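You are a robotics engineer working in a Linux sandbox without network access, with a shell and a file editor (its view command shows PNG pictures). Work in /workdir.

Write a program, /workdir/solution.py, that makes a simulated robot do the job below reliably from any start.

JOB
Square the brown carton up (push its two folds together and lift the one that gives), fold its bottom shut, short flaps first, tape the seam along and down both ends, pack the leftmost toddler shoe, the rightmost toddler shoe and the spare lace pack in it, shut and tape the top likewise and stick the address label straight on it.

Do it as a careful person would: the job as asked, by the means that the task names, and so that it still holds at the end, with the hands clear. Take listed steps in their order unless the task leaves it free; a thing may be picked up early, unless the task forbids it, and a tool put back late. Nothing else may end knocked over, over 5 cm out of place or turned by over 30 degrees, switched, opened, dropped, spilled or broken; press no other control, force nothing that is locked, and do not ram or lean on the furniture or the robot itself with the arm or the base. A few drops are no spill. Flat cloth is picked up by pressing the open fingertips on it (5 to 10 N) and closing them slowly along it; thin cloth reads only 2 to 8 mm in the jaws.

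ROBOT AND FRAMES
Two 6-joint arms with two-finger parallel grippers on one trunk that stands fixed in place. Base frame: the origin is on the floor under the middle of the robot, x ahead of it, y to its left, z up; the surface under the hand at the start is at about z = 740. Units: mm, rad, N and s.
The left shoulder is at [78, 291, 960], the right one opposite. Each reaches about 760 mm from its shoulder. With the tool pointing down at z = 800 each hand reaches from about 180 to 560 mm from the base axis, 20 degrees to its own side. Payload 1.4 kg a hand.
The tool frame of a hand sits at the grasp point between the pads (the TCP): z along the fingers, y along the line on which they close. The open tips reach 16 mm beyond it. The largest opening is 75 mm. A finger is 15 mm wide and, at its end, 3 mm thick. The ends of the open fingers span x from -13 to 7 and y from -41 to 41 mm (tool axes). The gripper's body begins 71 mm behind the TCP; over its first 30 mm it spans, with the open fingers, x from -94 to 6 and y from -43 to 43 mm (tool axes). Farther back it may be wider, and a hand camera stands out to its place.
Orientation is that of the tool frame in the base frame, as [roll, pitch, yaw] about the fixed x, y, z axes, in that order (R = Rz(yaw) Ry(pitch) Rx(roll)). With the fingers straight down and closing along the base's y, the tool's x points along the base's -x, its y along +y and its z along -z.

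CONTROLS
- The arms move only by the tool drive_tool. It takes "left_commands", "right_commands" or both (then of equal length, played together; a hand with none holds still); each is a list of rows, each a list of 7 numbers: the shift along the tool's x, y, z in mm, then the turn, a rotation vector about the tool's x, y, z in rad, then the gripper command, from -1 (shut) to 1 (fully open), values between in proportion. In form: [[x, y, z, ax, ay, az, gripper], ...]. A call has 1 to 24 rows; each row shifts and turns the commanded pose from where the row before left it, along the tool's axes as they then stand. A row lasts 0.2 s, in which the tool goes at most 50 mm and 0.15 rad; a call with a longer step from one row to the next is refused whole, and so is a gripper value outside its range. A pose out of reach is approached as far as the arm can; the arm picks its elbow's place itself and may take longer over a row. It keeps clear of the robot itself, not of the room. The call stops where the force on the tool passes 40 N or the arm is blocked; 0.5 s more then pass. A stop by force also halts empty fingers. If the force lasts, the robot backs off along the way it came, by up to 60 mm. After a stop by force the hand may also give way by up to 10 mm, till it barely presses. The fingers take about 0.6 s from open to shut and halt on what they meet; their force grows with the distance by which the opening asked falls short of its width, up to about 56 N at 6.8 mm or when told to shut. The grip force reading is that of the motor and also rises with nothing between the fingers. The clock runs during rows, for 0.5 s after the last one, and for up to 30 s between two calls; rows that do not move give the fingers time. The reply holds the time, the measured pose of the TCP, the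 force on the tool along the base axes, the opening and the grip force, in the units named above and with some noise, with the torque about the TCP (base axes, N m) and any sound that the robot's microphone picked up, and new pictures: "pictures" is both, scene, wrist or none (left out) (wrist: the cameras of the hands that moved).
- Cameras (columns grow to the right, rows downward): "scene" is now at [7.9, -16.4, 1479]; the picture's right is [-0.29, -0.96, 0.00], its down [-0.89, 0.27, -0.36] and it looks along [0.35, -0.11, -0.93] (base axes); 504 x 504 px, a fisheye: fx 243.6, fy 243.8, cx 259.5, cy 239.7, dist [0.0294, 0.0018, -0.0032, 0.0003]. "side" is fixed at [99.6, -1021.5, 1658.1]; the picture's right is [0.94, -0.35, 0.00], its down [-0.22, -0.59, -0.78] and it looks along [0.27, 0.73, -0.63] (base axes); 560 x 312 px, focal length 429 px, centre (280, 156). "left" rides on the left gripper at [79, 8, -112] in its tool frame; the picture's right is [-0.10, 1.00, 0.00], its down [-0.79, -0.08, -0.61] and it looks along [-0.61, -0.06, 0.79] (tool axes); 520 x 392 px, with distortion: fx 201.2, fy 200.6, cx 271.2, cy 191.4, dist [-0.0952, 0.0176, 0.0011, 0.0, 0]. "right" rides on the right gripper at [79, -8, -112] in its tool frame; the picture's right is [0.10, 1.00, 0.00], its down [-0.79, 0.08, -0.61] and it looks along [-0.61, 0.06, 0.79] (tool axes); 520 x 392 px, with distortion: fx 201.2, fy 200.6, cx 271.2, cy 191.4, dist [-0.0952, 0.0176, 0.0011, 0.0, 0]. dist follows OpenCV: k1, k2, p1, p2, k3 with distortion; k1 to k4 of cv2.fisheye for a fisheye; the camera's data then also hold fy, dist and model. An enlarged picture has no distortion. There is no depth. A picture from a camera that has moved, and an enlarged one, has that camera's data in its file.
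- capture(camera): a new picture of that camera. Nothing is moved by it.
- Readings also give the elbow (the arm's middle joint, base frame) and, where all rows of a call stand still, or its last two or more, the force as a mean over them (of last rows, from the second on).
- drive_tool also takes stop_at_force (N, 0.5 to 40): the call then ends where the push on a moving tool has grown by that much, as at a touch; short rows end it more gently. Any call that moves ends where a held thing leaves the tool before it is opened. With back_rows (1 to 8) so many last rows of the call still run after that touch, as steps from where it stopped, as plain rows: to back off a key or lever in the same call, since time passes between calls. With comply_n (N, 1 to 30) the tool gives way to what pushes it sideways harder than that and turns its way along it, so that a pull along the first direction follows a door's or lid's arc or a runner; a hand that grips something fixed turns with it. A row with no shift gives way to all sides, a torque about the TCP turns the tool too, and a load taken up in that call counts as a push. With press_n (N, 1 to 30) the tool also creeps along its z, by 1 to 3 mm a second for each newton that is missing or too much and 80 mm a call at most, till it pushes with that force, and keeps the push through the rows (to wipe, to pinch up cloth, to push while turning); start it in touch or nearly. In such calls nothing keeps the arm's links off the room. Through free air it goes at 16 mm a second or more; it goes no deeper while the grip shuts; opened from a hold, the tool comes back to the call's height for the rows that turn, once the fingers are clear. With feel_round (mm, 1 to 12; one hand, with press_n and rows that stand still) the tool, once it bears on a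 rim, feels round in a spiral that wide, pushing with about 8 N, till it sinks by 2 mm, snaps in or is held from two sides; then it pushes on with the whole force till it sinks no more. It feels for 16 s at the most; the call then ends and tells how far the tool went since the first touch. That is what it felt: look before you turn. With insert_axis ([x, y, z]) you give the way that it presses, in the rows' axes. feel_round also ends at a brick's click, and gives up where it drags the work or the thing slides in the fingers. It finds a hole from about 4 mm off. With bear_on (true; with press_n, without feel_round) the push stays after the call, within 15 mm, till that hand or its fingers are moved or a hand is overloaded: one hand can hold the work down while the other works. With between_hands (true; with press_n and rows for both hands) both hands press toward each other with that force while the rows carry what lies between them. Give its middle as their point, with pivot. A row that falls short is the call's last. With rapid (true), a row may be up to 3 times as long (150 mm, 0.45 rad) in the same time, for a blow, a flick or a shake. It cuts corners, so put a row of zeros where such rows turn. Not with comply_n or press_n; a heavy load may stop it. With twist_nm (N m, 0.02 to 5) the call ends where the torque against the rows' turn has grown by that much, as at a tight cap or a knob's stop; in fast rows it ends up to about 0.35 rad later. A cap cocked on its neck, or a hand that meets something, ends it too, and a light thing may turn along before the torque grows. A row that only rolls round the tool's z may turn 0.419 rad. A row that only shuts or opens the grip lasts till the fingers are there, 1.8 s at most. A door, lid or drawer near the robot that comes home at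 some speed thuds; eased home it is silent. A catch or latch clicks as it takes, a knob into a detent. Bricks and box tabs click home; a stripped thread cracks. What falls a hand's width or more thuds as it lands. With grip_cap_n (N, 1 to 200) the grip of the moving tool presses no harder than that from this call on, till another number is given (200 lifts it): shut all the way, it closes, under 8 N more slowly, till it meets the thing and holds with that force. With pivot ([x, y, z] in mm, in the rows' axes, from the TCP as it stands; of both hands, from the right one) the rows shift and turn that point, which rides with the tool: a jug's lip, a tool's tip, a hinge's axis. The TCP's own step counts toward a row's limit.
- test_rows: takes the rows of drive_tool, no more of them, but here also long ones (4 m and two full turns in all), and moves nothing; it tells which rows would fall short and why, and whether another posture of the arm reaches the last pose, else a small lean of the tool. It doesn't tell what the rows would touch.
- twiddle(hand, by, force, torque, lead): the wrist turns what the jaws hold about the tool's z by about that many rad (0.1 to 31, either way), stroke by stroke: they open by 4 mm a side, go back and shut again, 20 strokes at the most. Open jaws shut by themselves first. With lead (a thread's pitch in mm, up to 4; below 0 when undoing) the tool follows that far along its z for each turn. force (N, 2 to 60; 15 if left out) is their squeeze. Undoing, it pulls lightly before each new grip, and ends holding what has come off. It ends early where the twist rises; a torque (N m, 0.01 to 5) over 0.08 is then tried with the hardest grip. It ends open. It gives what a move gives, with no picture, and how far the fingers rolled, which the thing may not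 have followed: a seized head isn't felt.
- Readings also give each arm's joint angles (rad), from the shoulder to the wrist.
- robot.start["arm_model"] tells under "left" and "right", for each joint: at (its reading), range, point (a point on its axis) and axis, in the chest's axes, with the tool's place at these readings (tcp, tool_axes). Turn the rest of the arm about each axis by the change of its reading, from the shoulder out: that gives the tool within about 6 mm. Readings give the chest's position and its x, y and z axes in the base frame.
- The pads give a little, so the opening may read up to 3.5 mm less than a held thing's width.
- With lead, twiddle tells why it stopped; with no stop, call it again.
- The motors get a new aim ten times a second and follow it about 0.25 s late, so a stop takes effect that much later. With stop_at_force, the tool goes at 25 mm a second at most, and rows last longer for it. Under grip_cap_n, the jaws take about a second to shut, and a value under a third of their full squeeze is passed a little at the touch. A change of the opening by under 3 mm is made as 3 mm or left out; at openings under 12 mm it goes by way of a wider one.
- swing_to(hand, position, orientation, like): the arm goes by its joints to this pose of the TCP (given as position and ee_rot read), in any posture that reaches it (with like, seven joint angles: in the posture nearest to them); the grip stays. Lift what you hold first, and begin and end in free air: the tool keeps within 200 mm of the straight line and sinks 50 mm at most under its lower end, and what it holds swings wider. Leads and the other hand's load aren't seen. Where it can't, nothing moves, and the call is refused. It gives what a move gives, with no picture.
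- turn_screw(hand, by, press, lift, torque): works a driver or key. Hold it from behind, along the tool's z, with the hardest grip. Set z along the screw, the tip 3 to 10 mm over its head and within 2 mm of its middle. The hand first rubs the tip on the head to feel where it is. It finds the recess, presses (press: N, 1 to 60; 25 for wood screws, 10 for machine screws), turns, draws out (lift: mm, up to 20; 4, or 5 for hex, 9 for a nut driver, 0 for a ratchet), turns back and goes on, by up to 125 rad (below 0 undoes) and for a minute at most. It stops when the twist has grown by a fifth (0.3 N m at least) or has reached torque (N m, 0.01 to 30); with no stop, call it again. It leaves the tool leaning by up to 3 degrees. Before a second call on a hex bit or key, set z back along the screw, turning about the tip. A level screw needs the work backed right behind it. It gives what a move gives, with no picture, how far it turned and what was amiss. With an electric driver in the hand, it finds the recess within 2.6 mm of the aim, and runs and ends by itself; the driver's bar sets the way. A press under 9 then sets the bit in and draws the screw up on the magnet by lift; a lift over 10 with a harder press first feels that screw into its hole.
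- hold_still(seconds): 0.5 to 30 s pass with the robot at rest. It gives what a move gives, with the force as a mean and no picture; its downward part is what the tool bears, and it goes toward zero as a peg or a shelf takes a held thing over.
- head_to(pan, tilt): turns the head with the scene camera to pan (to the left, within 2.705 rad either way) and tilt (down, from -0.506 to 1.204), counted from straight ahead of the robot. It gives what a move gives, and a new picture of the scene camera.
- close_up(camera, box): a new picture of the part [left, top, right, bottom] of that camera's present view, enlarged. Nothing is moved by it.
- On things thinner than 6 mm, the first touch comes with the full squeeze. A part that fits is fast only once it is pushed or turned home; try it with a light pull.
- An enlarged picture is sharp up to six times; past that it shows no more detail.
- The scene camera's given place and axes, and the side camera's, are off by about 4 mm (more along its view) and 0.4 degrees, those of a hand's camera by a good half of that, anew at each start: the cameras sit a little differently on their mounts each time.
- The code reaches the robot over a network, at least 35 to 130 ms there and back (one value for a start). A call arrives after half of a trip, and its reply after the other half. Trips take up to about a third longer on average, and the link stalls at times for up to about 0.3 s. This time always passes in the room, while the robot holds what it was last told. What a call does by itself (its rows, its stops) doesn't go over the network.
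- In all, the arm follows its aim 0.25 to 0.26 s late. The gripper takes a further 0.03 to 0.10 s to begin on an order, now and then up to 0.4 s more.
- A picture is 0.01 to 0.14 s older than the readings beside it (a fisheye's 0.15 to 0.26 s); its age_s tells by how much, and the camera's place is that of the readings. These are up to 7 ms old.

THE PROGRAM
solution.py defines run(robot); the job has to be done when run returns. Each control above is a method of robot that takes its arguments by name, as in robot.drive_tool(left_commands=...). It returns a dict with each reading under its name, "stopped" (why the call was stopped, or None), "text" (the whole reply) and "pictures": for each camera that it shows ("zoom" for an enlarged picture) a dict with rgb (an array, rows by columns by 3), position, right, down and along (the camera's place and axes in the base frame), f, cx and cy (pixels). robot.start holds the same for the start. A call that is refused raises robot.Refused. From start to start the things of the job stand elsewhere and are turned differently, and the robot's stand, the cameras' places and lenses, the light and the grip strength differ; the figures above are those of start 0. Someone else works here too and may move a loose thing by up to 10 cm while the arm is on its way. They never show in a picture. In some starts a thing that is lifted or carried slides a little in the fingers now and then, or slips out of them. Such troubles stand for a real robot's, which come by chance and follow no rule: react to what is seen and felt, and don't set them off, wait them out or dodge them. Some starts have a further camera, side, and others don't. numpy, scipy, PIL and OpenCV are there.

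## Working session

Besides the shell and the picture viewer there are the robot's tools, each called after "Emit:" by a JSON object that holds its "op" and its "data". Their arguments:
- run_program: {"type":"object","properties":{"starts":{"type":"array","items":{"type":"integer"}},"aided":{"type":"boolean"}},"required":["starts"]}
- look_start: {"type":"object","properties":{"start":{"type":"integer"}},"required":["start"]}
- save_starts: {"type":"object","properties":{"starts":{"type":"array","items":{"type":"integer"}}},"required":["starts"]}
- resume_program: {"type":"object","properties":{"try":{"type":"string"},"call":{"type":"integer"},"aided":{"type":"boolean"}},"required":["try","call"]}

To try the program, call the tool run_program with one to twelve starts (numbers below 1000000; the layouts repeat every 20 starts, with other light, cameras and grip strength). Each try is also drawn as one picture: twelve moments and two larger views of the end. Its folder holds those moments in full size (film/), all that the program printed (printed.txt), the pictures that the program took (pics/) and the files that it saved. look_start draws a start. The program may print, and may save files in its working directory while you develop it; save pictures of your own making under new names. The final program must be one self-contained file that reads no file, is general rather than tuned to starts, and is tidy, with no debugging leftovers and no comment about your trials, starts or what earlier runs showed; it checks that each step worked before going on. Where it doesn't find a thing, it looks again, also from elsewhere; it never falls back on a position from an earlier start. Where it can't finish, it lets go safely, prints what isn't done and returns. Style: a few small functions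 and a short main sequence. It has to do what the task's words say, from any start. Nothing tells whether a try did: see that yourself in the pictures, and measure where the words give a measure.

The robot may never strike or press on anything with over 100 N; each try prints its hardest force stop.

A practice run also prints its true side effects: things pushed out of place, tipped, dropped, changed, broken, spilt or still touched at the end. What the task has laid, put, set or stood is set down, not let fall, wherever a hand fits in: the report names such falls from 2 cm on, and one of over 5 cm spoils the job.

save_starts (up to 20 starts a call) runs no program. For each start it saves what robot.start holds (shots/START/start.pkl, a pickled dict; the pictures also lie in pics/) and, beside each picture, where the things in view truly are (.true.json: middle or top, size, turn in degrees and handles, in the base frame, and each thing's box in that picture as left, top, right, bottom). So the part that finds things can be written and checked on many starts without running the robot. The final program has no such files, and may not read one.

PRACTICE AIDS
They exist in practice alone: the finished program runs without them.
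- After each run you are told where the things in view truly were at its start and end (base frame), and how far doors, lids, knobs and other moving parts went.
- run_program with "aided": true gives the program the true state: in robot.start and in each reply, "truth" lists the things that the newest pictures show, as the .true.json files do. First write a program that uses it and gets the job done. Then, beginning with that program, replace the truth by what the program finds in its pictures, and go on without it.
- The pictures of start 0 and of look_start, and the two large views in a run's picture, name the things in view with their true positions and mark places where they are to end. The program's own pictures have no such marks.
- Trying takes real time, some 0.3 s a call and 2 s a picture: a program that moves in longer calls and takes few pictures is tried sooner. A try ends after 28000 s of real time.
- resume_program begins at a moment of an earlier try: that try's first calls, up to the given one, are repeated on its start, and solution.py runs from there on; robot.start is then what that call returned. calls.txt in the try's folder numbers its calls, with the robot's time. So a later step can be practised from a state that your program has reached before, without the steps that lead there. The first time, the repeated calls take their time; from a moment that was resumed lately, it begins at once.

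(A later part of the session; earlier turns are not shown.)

```bash
cd /workdir && wc -l sol/*.py && cat sol/f_pack.py && cat sol/h_run.py
```

```text
  369 sol/a_base.py
  450 sol/b_see.py
  189 sol/c_flat.py
  305 sol/d_box.py
  213 sol/e_tape.py
   78 sol/f_pack.py
  108 sol/g_label.py
   69 sol/h_run.py
 1781 total


# ---------------------------------------------------------------- packing

Grasp = namedtuple("Grasp", "height squeeze turns tilts end")
GRASPS = {SHOE.name: Grasp(30, 25, [0], (28, 36, 44, 20, 12), vec(-40, 0, 12)),
          PACK.name: Grasp(23, 16, (0, 180), (40, 44, 32, 25, 14, 4, -10), vec(-22, 0, 0))}
FLOOR = -46.5


def at_thing(thing, kind, tilt, up=0, jaw=None):
    return {"left": thing.goal(Z * (GRASPS[kind.name].height + up), aslant(tilt, 0, 180), jaw, NIL, NIL)}


def best_grasp(kind, source, *later):
    """The turn and the tilt of the left hand that suit a thing's place best, and its later ones too,
    and by how much the hand can't keep to them."""
    def fault(grasp):
        turn, tilt = grasp
        first, *others = (lean("left", at_thing(place, kind, tilt)["left"]) for place in (source.turned(turn), *later))
        return max(3, first, max(others, default=0) / 3)
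    best = min(grid(GRASPS[kind.name].turns, GRASPS[kind.name].tilts), key=fault)
    return *best, fault(best)


def take(arms, eyes, kind, turn, tilt, off=NIL):
    """Grip the leftmost thing of a kind, so far off its middle. Tell the way from it to where the arm is at ease."""
    def above(thing, up):
        return at_thing(thing.turned(turn).moved(*off - tilt * X), kind, tilt, 72 + up, 75)
    thing = come_over(arms, eyes, "left", kind, above).turned(turn).moved(*off)
    if kind is PACK:
        reach_down(arms, "left", lambda up: at_thing(thing, kind, tilt, up))
    else:
        arms.move(at_thing(thing, kind, tilt), speed=10, trim=2)
    if not 30 < arms.grip("left", 0, GRASPS[kind.name].squeeze) < 58:
        raise Trouble(f"the left hand missed the {kind.name}")
    inward = (SHOULDER["left"] - thing.origin) * [1, 1, 0]
    return unit(inward) * min(1, np.linalg.norm(inward) / 150 - 2)


def fetch(arms, eyes, kind):
    """Take a far thing by its near end and draw it into reach."""
    nearer = take(arms, eyes, kind, 0, 48, GRASPS[kind.name].end)
    arms.shift(10, left=45 * nearer + 6 * Z)
    arms.shift(6, left=-6 * Z)
    arms.grip("left", 70)
    arms.shift(20, left=30 * nearer + 90 * Z)
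    eyes.places[kind.name][0].origin += 45 * nearer


def pack(arms, eyes, kind, x, y, up=0):
    """Lower a thing through the middle of the opening, then aside and against the right wall."""
    box = eyes.carton()
    for _ in range(3):
        if best_grasp(kind, eyes.places[kind.name][0])[2] > 12:
            fetch(arms, eyes, kind)
    turn, tilt, _ = best_grasp(kind, eyes.places[kind.name][0], box.moved(x, y, FLOOR + up), box.moved(x, 0, FLOOR + 150))
    nearer = take(arms, eyes, kind, turn, tilt)
    arms.left.load, arms.left.source = (NIL, 0.8), arms.left.goal
    arms.shift(15, left=70 * Z)
    arms.shift(25, left=145 * Z + 70 * nearer)

    def at(x, y, up):
        return at_thing(box.moved(x, y, FLOOR), kind, tilt, up)
    arms.travel(at(25, 0, 205), 30)
    arms.settle(at(25, 0, 200))
    arms.move(at(25, 0, 165), at(x, 0, 150), at(x, 0, 74), at(x + 6, y, 72), speed=10, trim=2)
    arms.move(at(x + 6, y, up - 3), speed=8, wait=1, trim=2)
    if arms.left.opening < 20 or arms.left.miss()[2] < -22:
        raise Trouble(f"the {kind.name} hasn't gone into the carton")
    log("pack", tilt, arms.left.opening, arms.left.miss())
    arms.left.load, arms.left.source = (NIL, 0), None
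    arms.grip("left", arms.left.opening + 14)
    eyes.places[kind.name].pop(0)
    eyes.chart()
    arms.move(at(x, y, 60), at(x, 0, 85), at(x, 0, 200), speed=15)
    rest_hands(arms)
    spy("packed")


# ---------------------------------------------------------------- the job

STEPS = [
    ("find the things", look_round),
    ("calibrate the left arm", calibrate, "left"),
    ("calibrate the right arm", calibrate, "right"),
    ("square the carton up", square_up),
    ("stand it bottom up", stand_up),
    ("fold the left bottom flap", fold_left_flap),
    ("fold the right bottom flap", fold_right_flap),
    ("fold the back bottom flap", roll_flap, Y),
    ("fold the front bottom flap", roll_flap, -Y),
    ("tape the bottom", tape),
    ("turn the carton on its end", turn_on_end),
    ("turn it on its bottom", turn_on_bottom),
    ("pack the leftmost shoe", pack, SHOE, 45, 36),
    ("pack the rightmost shoe", pack, SHOE, 45, -36),
    ("pack the lace pack", pack, PACK, 72, 0, 42),
    ("fold the left top flap", fold_left_flap),
    ("fold the right top flap", fold_right_flap),
    ("fold the back top flap", roll_flap, Y, True),
    ("fold the front top flap", roll_flap, -Y),
    ("tape the top", tape),
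    ("stick the label on", stick_label),
    ("press the label down", press_label),
]


def let_go(arms):
    """Put back what is carried, let go of the rest and draw the hands away."""
    for arm in (arms.left, arms.right):
        arms.move({arm.hand: Goal(arm.place(), arm.turn)}, speed=10, wait=6)
        if arm.source and arm.opening > 12 > arm.jaw:
            arms.shift(15, **{arm.hand: Z * max(0, TABLE + 250 - arm.tcp[2])})
            put_back(arms, arm.hand)
        else:
            arm.load = NIL, 0
            arms.grip(arm.hand, min(75, arm.opening + 25))
            arms.shift(15, **{arm.hand: 20 * Z - 50 * arm.turn[:, 2]})
            rest_hands(arms, [arm.hand])
    rest_hands(arms)


def attempt(arms, eyes, step, *arguments):
    """Tell whether a step worked, at one of several tries."""
    for eyes.failures in range(6):
        try:
            step(arms, eyes, *arguments)
            return True
        except Trouble as trouble:
            print("Trouble:", trouble)
            spy("box")
        for _ in range(3):
            with suppress(Trouble):
                let_go(arms)
                break
    return False


def run(robot):
    arms = Arms(robot)
    eyes = Eyes(arms)
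    for done, (_, *step) in enumerate(STEPS):
        if not attempt(arms, eyes, *step):
            print("Not done:", "; ".join(name for name, *_ in STEPS[done:]))
            return
    print("The carton is packed, taped and labelled.")
```

```bash
cd /workdir && cat sol/c_flat.py
```

```text
# ---------------------------------------------------------------- the flat carton

UPRIGHT = tool(-Z, -Y)
FLAT_AREA = patch(-FOLD, FOLD, -136, 136)
FOLD_HANDS = patch(-FOLD - 92, -FOLD, 0, 80), patch(FOLD, FOLD + 34, -15, 40)      # the room that they need
VIEWS = {       # places of a hand's camera, and the side of the hand that it is on
    "left": [(240, 50, 1000, -120), (330, 150, 1000, 150), (420, 150, 1000, 90), (420, -50, 1000, 30),
             (240, -150, 1060, 0), (330, 150, 1000, 30), (240, -50, 1000, 120)],
    "right": [(500, -250, 1000, 60), (240, -350, 1060, 30), (240, -350, 1000, 120), (240, -50, 1000, 150),
              (240, -50, 1060, -30), (240, -350, 1060, -60), (420, -350, 1000, -90)]}


def at_rest(hand, swing=0):
    out = heading(swing)
    return Goal(SHOULDER[hand] + (175 + abs(swing)) * out + 70 * Z, tool(slant(out, 10), -out))


REST = {"left": at_rest("left"), "right": at_rest("right", -65)}


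def rest_hands(arms, hands=SIDE):
    """Hands up, and out of the head's view."""
    rest = {hand: REST[hand] for hand in hands if np.linalg.norm(arms[hand].place() - REST[hand].point) > 30}
    low = {hand: Z * (930 - arms[hand].place()[2]) for hand in rest if arms[hand].place()[2] < 920}
    if low:
        arms.shift(30, **low)
    if rest:
        arms.travel(rest)
    arms.regain(hands)


def look_for(arms, eyes, kind, count=1):
    """Things of a kind: seen by the head, or else by a hand's camera from several sides."""
    hand = "right" if kind is GUN else "left"
    middle, within = (vec(280, -480, TABLE), 380) if kind is GUN else (vec(450, -20, TABLE), 500)
    found = eyes.find(kind, middle, within, count)
    for swing in (-65, -30, 0, -90) if kind is GUN else (-30, 30, 0):
        if len(found) == count:
            break
        arms.travel({hand: at_rest(hand, swing)})
        found = eyes.find(kind, middle, within, count)
        if len(found) < count:
            found = eyes.find(kind, middle, within, count, eyes.peek(hand, arms[hand].tcp + 100 * heading(swing)))
    if len(found) < count:
        raise Trouble(f"the {kind.name} can't be found")
    eyes.places[kind.name] = sorted(found, key=lambda thing: -thing.origin[1])
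    return eyes.places[kind.name][0]


def look_round(arms, eyes):
    rest_hands(arms)
    for kind, count in ((FLAT, 1), (SHOE, 2), (PACK, 1), (LABEL, 1), (GUN, 1)):
        look_for(arms, eyes, kind, count)
    eyes.survey()


def calibrate(arms, eyes, hand):
    """Learn where a hand truly is by its readings, from its views of the flat carton."""
    rest_hands(arms)
    arm, flat, views = arms[hand], look_for(arms, eyes, FLAT), []
    for *eye, side in VIEWS[hand]:
        turn = tool(vec(360, -170, TABLE) - eye, heading(side)) @ spin(Y, 22)
        arms.move({hand: Goal(vec(*eye), turn, 75, NIL, HAND_CORNERS[0])}, speed=45, wait=2)
        views.append((eyes.peek(hand, flat.origin), arm.angles))
    arms.move({hand: REST[hand]}, speed=45)
    flaws, error, fitting = arm_flaws(hand, flat, views)
    print("  ", hand, *flaws.round(1), "%.2f" % fitting)
    if fitting < 0.5 or flat.apart(look_for(arms, eyes, FLAT)) > 8:
        raise Trouble(f"the views of the {hand} hand don't agree")
    arm.flaws, eyes.errors[hand] = flaws, error


def footing(eyes, flat):
    """How far from the table's edge a fingertip is that stands beside the left fold."""
    return eyes.support(flat.at(vec(-FOLD - 15, 0, 0)))


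def squaring_spot(eyes, flat):
    """Where the flat carton, about square to the robot, and the hands at its folds have room."""
    def cost(spot):
        rooms = (*[eyes.room(spot.at(area)) for area in (FLAT_AREA, *FOLD_HANDS)], spot.at(FLAT_AREA)[:, 0].min() - 166,
                 footing(eyes, spot) - 30, min(eyes.room(flat.toward(spot, part).at(FLAT_AREA)) for part in np.linspace(0.15, 1, 7)))
        return flat.apart(spot) + 10 * abs(spot.deg + 90) + sum(max(0, 20 - room)**2 for room in rooms) / 2
    return min((Frame(x, y, TABLE, deg) for x, y, deg in grid(range(316, 401, 8), range(-330, -60, 8), [-90, -95, -100])), key=cost)


def slide_flat(arms, flat, end):
    """Press a fingertip of each hand on the flat carton, far apart, and take it along."""
    places = patch(-FOLD + 25, FOLD - 25, -110, 110, 10)
    places = places[np.minimum(flat.at(places), end.at(places))[:, 0] > 280]
    across = flat.toward(end, 0.5).at(places)[:, 1]

    def tips(part, up, press=0, drag=0):
        step = {}
        for hand, k in SIDE.items():
            point = places[np.argmax(k * across)] + up * Z
            way = flat.toward(end, part + 0.1).at(point) - flat.toward(end, part - 0.1).at(point)
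            push = drag * way / (np.linalg.norm(way) + 1) - Z * press
            step[hand] = Goal(flat.toward(end, part).at(point), tool(slant(X, 4), -X), 0, push)
        return step
    arms.travel(tips(0, 90))
    arms.settle(tips(0, 15))
    arms.move(tips(0, 0), tips(0, 0, 5), speed=6, wait=1)
    arms.move(*[tips(part, 0, 5, 3.5) for part in np.linspace(0.2, 1, 5)], speed=10, wait=2)
    arms.move(tips(1, 0), tips(1, 30), speed=10)


def lay_out(arms, eyes):
    """Bring the flat carton to where there is room to square it up."""
    spot = None
    for _ in range(7):
        rest_hands(arms)
        flat = look_for(arms, eyes, FLAT)
        spot = spot or squaring_spot(eyes, flat)
        if flat.apart(spot) < 20 and flat.at(FLAT_AREA)[:, 0].min() > 170 and footing(eyes, flat) > 25:
            return flat
        slide_flat(arms, flat, flat.toward(spot, 1 / np.ceil(flat.apart(spot) / 130)))
    raise Trouble("the flat carton doesn't come free")


def fold_stop(flat, point, lean, push=NIL):
    """The left fingertip as a stop at the left fold."""
    return flat.goal(point, tool(slant(X, lean), -Y), 0, push, 16 * Z)


def clamp_folds(arms, flat):
    """Set a fingertip on the table beside each fold, and push the carton against the left one."""
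    def tips(up, press, gap=25, push=0):
        return {"left": fold_stop(flat, vec(-FOLD - 15, 0, up), 37, push * X - press * Z),
                "right": flat.goal(vec(FOLD - 2 + gap, 0, up + 16), UPRIGHT, 0, -push * X - press * Z * 0.7, NIL)}
    arms.travel(tips(100, 0))
    arms.settle(tips(15, 0))
    arms.move(tips(0, 0), tips(0, 3.5), speed=5, wait=1)
    arms.move(tips(0, 3.5, -29), tips(0, 3.5, -23, 9), speed=5, wait=2)
    if abs(span(arms) - 2 * FOLD + 3) > 20:
        raise Trouble("the fingertips aren't at the folds")
    return flat.moved(-23, 0, 0)


def span(arms):
    return np.linalg.norm(arms.left.place(16 * Z) - arms.right.place(16 * Z))


def square_up(arms, eyes):
    """Push the folds together, lift the right one over its dead point and bend the creases well past square."""
    flat = clamp_folds(arms, lay_out(arms, eyes))
    stop, start, width = flat.local(arms.left.place(16 * Z)), flat.local(arms.right.tcp), span(arms)

    def corner(deg, slid):
        return start + vec(170 * (cos(deg) - 1) + slid - 5, 0, 170 * sin(deg) - 2)

    def hold(deg, slid, push):
        return fold_stop(flat, stop + (vec(slid, 0, 6) if slid else 0), np.clip(deg - 60, 37, 52), push * X - Z * (0 if slid else 2))

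    def lift(deg, slid, push, jaw=0):
        below = 14 + 0.3 * np.clip(deg - 25, 0, 30)
        point = corner(deg, slid) + vec(1 + 0.28 * below + jaw / 2, 0, 16 - below)
        return {"left": hold(deg, slid, push),
                "right": flat.goal(point, UPRIGHT, jaw, -push * unit(corner(deg, 0) - stop - 13 * Z), NIL)}

    def fork(deg, push, slid=70, out=0, drag=0):
        turn = tool(slant(X, deg / 2 - 90), -Y)
        depth = 25 * cos(deg / 2) / sin(deg / 2) - 16 - out
        return {"right": flat.goal(corner(deg, slid) + turn[:, 2] * depth, turn, 50, turn[:, 2] * push - X * drag, NIL)}
    for most in (16.5, 18.5, 20.5, 23):
        arms.move(lift(8, 0, 12), lift(8, 0, most), speed=6, wait=7)
        arms.move(lift(15, 0, 12), lift(25, 0, 8), lift(40, 0, 5), speed=6)
        print("   span", most, span(arms) - width)
        if span(arms) < width - 10:
            break
    if not 10 < width - span(arms) < 42:
        arms.move(lift(0, 0, 5), speed=6)
        raise Trouble("the carton doesn't open")
    arms.move(*[lift(deg, 0, push) for deg, push in ((60, 3), (80, 2))], speed=8)
    arms.move(lift(80, 1, 1), lift(80, 70, 1), lift(90, 70, 1, 25), lift(100, 70, 1, 50), speed=10, wait=1)
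    leaning = tool(slant(X, -40), -Y)
    arms.move({"right": flat.goal(corner(100, 70) + vec(6, 0, 6), leaning, 50, NIL, vec(0, 25, 16))}, speed=8, wait=1)
    arms.move(*[{**fork(deg, 2), "left": hold(deg, 70, 2)} for deg in (100, 113)], speed=8, wait=1)
    arms.shift(12, left=flat.turn @ vec(-130, 0, 200))
    slid = 70 - np.clip(-258 - flat.origin[1], 0, 80)
    arms.move(fork(125, 3), fork(135, 3), fork(143, 3), speed=8, wait=10)
    arms.move(fork(136, 2, slid, drag=min(2, (70 - slid) / 10)), speed=8, wait=2)
    arms.move(*[fork(deg, 0, slid, out) for deg, out in ((130, 0), (115, 0), (100, 5), (90, 15), (90, 60))], speed=8)
    rest_hands(arms)
    eyes.box = flat.moved(slid - 85, 0, ON_SIDE - TABLE)
    if abs(eyes.carton(OPEN).shear) > 20:
        raise Trouble("the carton doesn't stay square")
```

```bash
cd /workdir && cat sol/a_base.py
```

```text
"""Set up, tape, pack, shut and label a carton with two arms. Units: mm, N, degrees (joints in rad)."""
import re
from collections import namedtuple
from contextlib import suppress

import cv2
import numpy as np
from scipy.ndimage import correlate
from scipy.optimize import least_squares, minimize
from scipy.spatial.transform import Rotation

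TABLE = 740.0
X, Y, Z = np.eye(3)
NIL = np.zeros(3)
TIP = np.array([-3.0, 0.0, 13.0])    # middle of the shut fingertips, tool axes

# The tool's point `at` is to be at `point` and push with `push` there; jaw is the opening (None: as it is).
Goal = namedtuple("Goal", "point turn jaw push at", defaults=(None, NIL, TIP))


class Trouble(Exception):
    """A step did not work."""


# ---------------------------------------------------------------- geometry

def vec(*values):
    return np.array(values, float)


def unit(v):
    return v / np.linalg.norm(v)


def sin(deg):
    return np.sin(np.radians(deg))


def cos(deg):
    return np.cos(np.radians(deg))


def heading(deg):
    return vec(cos(deg), sin(deg), 0)


def bearing(v):
    return np.degrees(np.arctan2(v[1], v[0]))


def wrap(deg, period=360):
    return (deg + period / 2) % period - period / 2


def spin(axis, deg):
    """Matrix of a turn about a unit axis."""
    k = np.array([[0, -axis[2], axis[1]], [axis[2], 0, -axis[0]], [-axis[1], axis[0], 0]])
    return np.eye(3) + sin(deg) * k + (1 - cos(deg)) * k @ k


def turn_between(one, other):
    return Rotation.from_matrix(one.T @ other).as_rotvec()


def tool(fingers, camera):
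    """Tool axes from the way that the fingers point and the side that the camera is on."""
    z = unit(fingers)
    x = unit(camera - z * (camera @ z))
    return np.c_[x, np.cross(z, x), z]


def slant(toward, deg):
    """Straight down, swung by deg toward a level direction."""
    return toward * sin(deg) - Z * cos(deg)


class Frame:
    """An upright frame: its origin and the heading of its x axis."""

    def __init__(self, x, y, z, deg):
        self.origin, self.deg, self.turn = vec(x, y, z), deg, spin(Z, deg)

    def at(self, points):
        return self.origin + np.asarray(points) @ self.turn.T

    def local(self, points):
        return (points - self.origin) @ self.turn

    def moved(self, *by):
        return Frame(*self.at(by), self.deg)

    def turned(self, deg):
        return Frame(*self.origin, self.deg + deg)

    def toward(self, other, part):
        return Frame(*self.origin + (other.origin - self.origin) * part, self.deg + (other.deg - self.deg) * part)

    def apart(self, other):
        """About how far the corners of a carton go from one frame to the other."""
        return np.hypot(*(other.origin - self.origin)[:2]) + 2.5 * abs(other.deg - self.deg)

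    def goal(self, point, turn, jaw=None, push=NIL, at=TIP):
        return Goal(self.at(point), self.turn @ turn, jaw, self.turn @ push, at)


def grid(*axes):
    return np.stack(np.meshgrid(*axes, indexing="ij"), -1).reshape(-1, len(axes)).astype(float)


def patch(x0, x1, y0, y1, z=0):
    """Points all over a level rectangle."""
    return grid(np.linspace(x0, x1, 2 + int(x1 - x0) // 25), np.linspace(y0, y1, 2 + int(y1 - y0) // 25), [z])


# ---------------------------------------------------------------- arms

SIDE = {"left": 1, "right": -1}
SHOULDER = {"left": vec(60, 300, 960), "right": vec(60, -300, 960)}
UPPER_ARM, FOREARM, FOREARM_BEND, WRIST = 264.0, np.hypot(245, 60), np.arctan2(60, 245), 74.0
WRIST_TO_TCP = vec(44, 0, 166.3)
HAND_CORNERS = np.r_[[vec(79, 0, -114)], grid([-90, 2], [-39, 39], [-86])]     # the camera and the gripper's body
GUARDED = np.r_[grid([-80, -2], [-47, 47], [-64]), grid([-29, 1], [-39, 39], [-37])]     # what the robot keeps off itself
PLATE_CORNER = vec(165, 430, 860)
WALLS = []        # frames of the walls that have been seen; the room lies to the right of their x axes
HANGING = np.diag([-1.0, 1.0, -1.0])
LOW = vec(-2.58, -1.53, 0.40, -1.53, 0.04, -2.05)
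HIGH = vec(3.01, 2.05, 3.05, 1.53, 3.10, 2.05)
STIFFNESS = vec(80, 80, 80, 10, 10, 10)               # N m / rad
FRICTION = vec(5, 10, 9, 7, 7, 6) / 1000              # how far a moving joint trails its command
FLAWLESS = np.zeros(11)       # an arm's flaws: what its joint readings are off by, and the shift and tilt of its foot


def foot(hand, flaws):
    """Where an arm's first joint is, and how it is tilted."""
    return SHOULDER[hand] + flaws[6:9], spin(X, flaws[9]) @ spin(Y, flaws[10])


def forward(hand, q, flaws=FLAWLESS):
    """TCP, tool axes, and a point and the direction of each joint's axis."""
    k, d, (base, tilt) = SIDE[hand], np.degrees(q) + flaws[:6], foot(hand, flaws)
    swivel = tilt @ spin(Z, -k * d[0])
    shoulder = base + swivel @ (20 * X)
    elbow = shoulder + swivel @ spin(Y, d[1]) @ (UPPER_ARM * Z)
    knuckle = elbow + swivel @ spin(Y, d[1] + d[2] - 90) @ vec(245, 0, 60)
    pitched = swivel @ spin(Y, d[1] + d[2] + d[3] - 180)
    wrist = knuckle - pitched @ (WRIST * Z)
    yawed = pitched @ spin(X, k * (d[4] - 90))
    turn = yawed @ spin(Z, k * d[5]) @ HANGING
    points = np.array([base, shoulder, elbow, knuckle, wrist, wrist])
    axes = np.array([-k * tilt[:, 2], swivel[:, 1], swivel[:, 1], swivel[:, 1], k * pitched[:, 0], k * yawed[:, 2]])
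    return wrist + turn @ WRIST_TO_TCP, turn, points, axes


def inverse(hand, tcp, turn, flaws=FLAWLESS):
    """Joint angles for a pose, whatever their ranges; too far out, the elbow comes out straight."""
    base, tilt = foot(hand, flaws)
    k, wrist = SIDE[hand], (tcp - turn @ WRIST_TO_TCP - base) @ tilt
    swivel = bearing(wrist)
    m = spin(Z, -swivel) @ tilt.T @ turn @ HANGING
    pitch = np.arctan2(m[0, 2], m[2, 2])
    out, up = np.hypot(*wrist[:2]) - 20 + WRIST * np.sin(pitch), wrist[2] + WRIST * np.cos(pitch)
    span = np.clip(np.hypot(out, up), 20, UPPER_ARM + FOREARM - 1e-3)
    lift = np.arctan2(out, up) - np.arccos((UPPER_ARM**2 + span**2 - FOREARM**2) / (2 * UPPER_ARM * span))
    elbow = np.pi + FOREARM_BEND - np.arccos((UPPER_ARM**2 + FOREARM**2 - span**2) / (2 * UPPER_ARM * FOREARM))
    return vec(-k * np.radians(swivel), lift, elbow, wrap(pitch - lift - elbow + np.pi, 2 * np.pi),
               np.pi / 2 - k * np.arcsin(np.clip(m[1, 2], -1, 1)), k * np.arctan2(m[1, 0], m[1, 1])) - np.radians(flaws[:6])


def arm_balls(tcp, turn, points, axes):
    """Middles and radii of balls round the elbow, the wrist, its motor and the hand."""
    motor = points[4] + np.cross(axes[3], points[3] - points[4]) * 0.95
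    return np.r_[points[2:5], [motor], tcp + HAND_CORNERS @ turn.T], vec(80, 55, 52, 48, 33, 17, 17, 17, 17)


def outside(beyond):
    """How far points are from a block, by how far they are beyond its faces."""
    return np.linalg.norm(beyond.clip(0), axis=1) + beyond.max(1).clip(None, 0)


def overlaps(hand, q, flaws):
    """By how much an arm comes too near to the head's mast, the plate that it stands on, and the walls."""
    arm, (read, turn) = forward(hand, q, flaws), forward(hand, q)[:2]
    links = np.r_[np.linspace(*arm[2][2:4], 5), arm[2][4:5]]
    balls, radii = arm_balls(*arm)
    gaps = outside(abs(np.r_[balls, read + GUARDED @ turn.T]) - PLATE_CORNER) - np.r_[radii, [21] * len(GUARDED)]
    return vec(101 - np.hypot(links[:, 0] + 35, links[:, 1]).min(), -gaps.min(),
               *[(wall.local(balls)[:, 1] + radii).max() for wall in WALLS]).clip(0)


def posture(hand, goal, flaws=FLAWLESS):
    """Joint angles for a goal; near a limit the tool leans about its point as little as needed."""
    q, low, high = inverse(hand, goal.point - goal.turn @ goal.at, goal.turn, flaws), LOW + 0.06, HIGH - 0.06
    if (q > low).all() and (q < high).all() and not overlaps(hand, q, flaws).any():
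        return q

    def miss(q):
        tcp, turn = forward(hand, q, flaws)[:2]
        return np.r_[tcp + turn @ goal.at - goal.point, 15 * turn_between(goal.turn, turn), overlaps(hand, q, flaws) / 3]
    fit = least_squares(miss, np.clip(q, low + 0.05, high - 0.05), bounds=(low, high), xtol=1e-5)
    if np.linalg.norm(fit.fun[:3]) > 8:
        raise Trouble(f"the {hand} hand can't reach {goal.point.round()}")
    return fit.x


def lean(hand, goal):
    """By how many degrees the tool has to lean to get to a goal."""
    try:
        return np.degrees(np.linalg.norm(turn_between(goal.turn, forward(hand, posture(hand, goal))[1])))
    except Trouble:
        return 180


def jacobian(hand, q, at):
    """Metres that the tool's point `at` moves for each rad of each joint."""
    tcp, turn, points, axes = forward(hand, q)
    return np.cross(axes, tcp + turn @ at - points).T / 1000


class Arm:
    """What one soft arm has been told, and what it takes to make it land or push where it should."""

    def __init__(self, hand, reading):
        self.hand, self.flaws = hand, FLAWLESS
        self.read(reading)
        self.jaw = np.clip(self.opening, 0, 75)
        self.load = (NIL, 0.0)        # where a held thing's weight acts (tool axes), and how much
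        self.source = None            # the goal at which it was taken
        self.restart()

    def read(self, reply):
        turn = Rotation.from_euler("xyz", reply[self.hand + "_ee_rot"]).as_matrix()
        self.angles = inverse(self.hand, vec(*reply[self.hand + "_position"]), turn)
        self.tcp, self.turn = forward(self.hand, self.angles, self.flaws)[:2]
        self.opening, self.joints = reply[self.hand + "_grip_width"], reply[self.hand + "_joint angles"]

    def restart(self):
        self.goal = Goal(self.place(), self.turn)
        self.wish = self.told = self.angles
        self.rub, self.trim = np.zeros(6), NIL

    def place(self, at=TIP):
        return self.tcp + self.turn @ at

    def miss(self):
        return self.goal.point - self.place(self.goal.at)

    def aim(self, goal):
        """Joint command for a goal: its posture, plus what the push, the load and the friction take."""
        q = posture(self.hand, goal, self.flaws)
        torque = jacobian(self.hand, q, goal.at).T @ (goal.push + self.trim)
        torque += jacobian(self.hand, q, self.load[0]).T @ (Z * self.load[1])
        wish = q + torque / STIFFNESS
        self.rub = np.clip(self.rub + (wish - self.wish) / 0.006, -1, 1)
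        self.goal, self.wish, self.jaw = goal, wish, self.jaw if goal.jaw is None else goal.jaw
        return np.clip(wish + self.rub * FRICTION, LOW + 0.01, HIGH - 0.01)

    def line_to(self, goal, count):
        """Goals on the straight way to a goal, turned as the joints would have it."""
        start, end = posture(self.hand, self.goal, self.flaws), posture(self.hand, goal, self.flaws)
        tcp, turn = forward(self.hand, start, self.flaws)[:2]
        return [goal._replace(point=point, turn=forward(self.hand, q, self.flaws)[1]) for point, q in
                zip(np.linspace(tcp + turn @ goal.at, goal.point, count + 1), np.linspace(start, end, count + 1))][1:-1] + [goal]

    def rows_to(self, q, count):
        poses = [forward(self.hand, self.told + (q - self.told) * i / count)[:2] for i in range(count + 1)]
        return [[*(r0.T @ (p1 - p0)), *turn_between(r0, r1), self.jaw / 37.5 - 1]
                for (p0, r0), (p1, r1) in zip(poses, poses[1:])]

    def strain(self):
        """The force that the arm spends on top of the goal's push, by how far it is off."""
        j = jacobian(self.hand, self.angles, self.goal.at)
        return self.trim + np.linalg.solve(j / STIFFNESS @ j.T, self.miss() / 1000)

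    def learn(self, most):
        trim = 0.25 * self.trim + 0.75 * self.strain()
        self.trim = trim * min(1, most / (np.linalg.norm(trim) + 1e-9))


class Arms:
    def __init__(self, robot):
        self.robot = robot
        self.left, self.right = Arm("left", robot.start), Arm("right", robot.start)
        self.heard, self.astray = "", set()

    def __getitem__(self, hand):
        return getattr(self, hand)

    def call(self, name, **arguments):
        try:
            reply = getattr(self.robot, name)(**arguments)
        except self.robot.Refused as refusal:
            raise Trouble(f"{name} was refused: {refusal}")
        if "left_position" in reply:
            self.left.read(reply)
            self.right.read(reply)
        return reply

    def drive(self, rows, **options):
        self.heard = ""
        for first in range(0, len(next(iter(rows.values()))), 24):
            commands = {f"{hand}_commands": np.array(r[first:first + 24]).tolist() for hand, r in rows.items()}
            reply = self.call("drive_tool", pictures="none", **commands, **options)
            self.heard += reply["text"].partition("heard:")[2]
            short = [float(mm) for mm in re.findall(r"short by ([\d.]+) mm", reply["text"])]
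            if reply["stopped"] or short:
                self.astray |= rows.keys()
            if reply["stopped"] or sum(short) > 12:
                for hand in rows:
                    self[hand].restart()
                raise Trouble(reply["stopped"] or "an arm fell short")

    def regain(self, hands):
        """Rows count from the last command, so an arm that fell short of one is given it anew."""
        for hand in self.astray.intersection(hands):
            tcp, turn = forward(hand, self[hand].told)[:2]
            self.astray.remove(hand)
            self.call("swing_to", hand=hand, position=tcp.tolist(), like=list(self[hand].joints),
                      orientation=Rotation.from_matrix(turn).as_euler("xyz").tolist())

    def move(self, *steps, speed=30, wait=0, trim=0):
        """Go through steps, each {hand: Goal}, at speed mm a row. With trim, what was missed at the end
        is made up for in the following moves, by so many newtons at most."""
        hands = [hand for hand in SIDE if any(hand in step for step in steps)]
        rows = {hand: [] for hand in hands}
        for hand in hands if not trim else ():
            self[hand].trim = NIL
        for step in steps:
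            aims = {h: self[h].aim(step[h]) if h in step else self[h].told for h in hands}
            count = 1
            while True:
                part = np.array([self[h].rows_to(aims[h], count) for h in hands])
                over = max(np.linalg.norm(part[..., :3], axis=2).max() / speed,
                           np.linalg.norm(part[..., 3:6], axis=2).max() / min(0.145, 0.03 + speed / 250))
                if over <= 1:
                    break
                count = max(count + 1, int(count * over))
            for hand, more in zip(hands, part):
                rows[hand] += more.tolist()
                self[hand].told = aims[hand]
        for hand in hands:
            rows[hand] += [[0] * 6 + rows[hand][-1][6:]] * wait
        self.drive(rows)
        for hand in hands if trim else ():
            self[hand].learn(trim)

    def travel(self, step, speed=45):
        """Go a long way in free air."""
        lines = {hand: self[hand].line_to(goal, 7) for hand, goal in step.items()}
        self.move(*[dict(zip(lines, goals)) for goals in zip(*lines.values())], speed=speed)

    def settle(self, step, speed=20, within=2.5):
        """Go to a step in free air and correct the landing."""
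        for hand in step:
            self[hand].trim = NIL
        for _ in range(3):
            self.move(step, speed=speed, trim=4)
            if all(np.linalg.norm(self[hand].miss()) < within for hand in step):
                break

    def shift(self, speed=20, **by):
        """Shift hands from their last goals, and stop pushing."""
        self.move({h: self[h].goal._replace(point=self[h].goal.point + d, push=NIL) for h, d in by.items()},
                  speed=speed)

    def grip(self, hand, jaw, most=200):
        """Open or shut the jaws where the hand is, and tell the opening."""
        self[hand].jaw = jaw
        self.drive({hand: [[0] * 6 + [jaw / 37.5 - 1]] * 3}, grip_cap_n=most)
        return self[hand].opening
```

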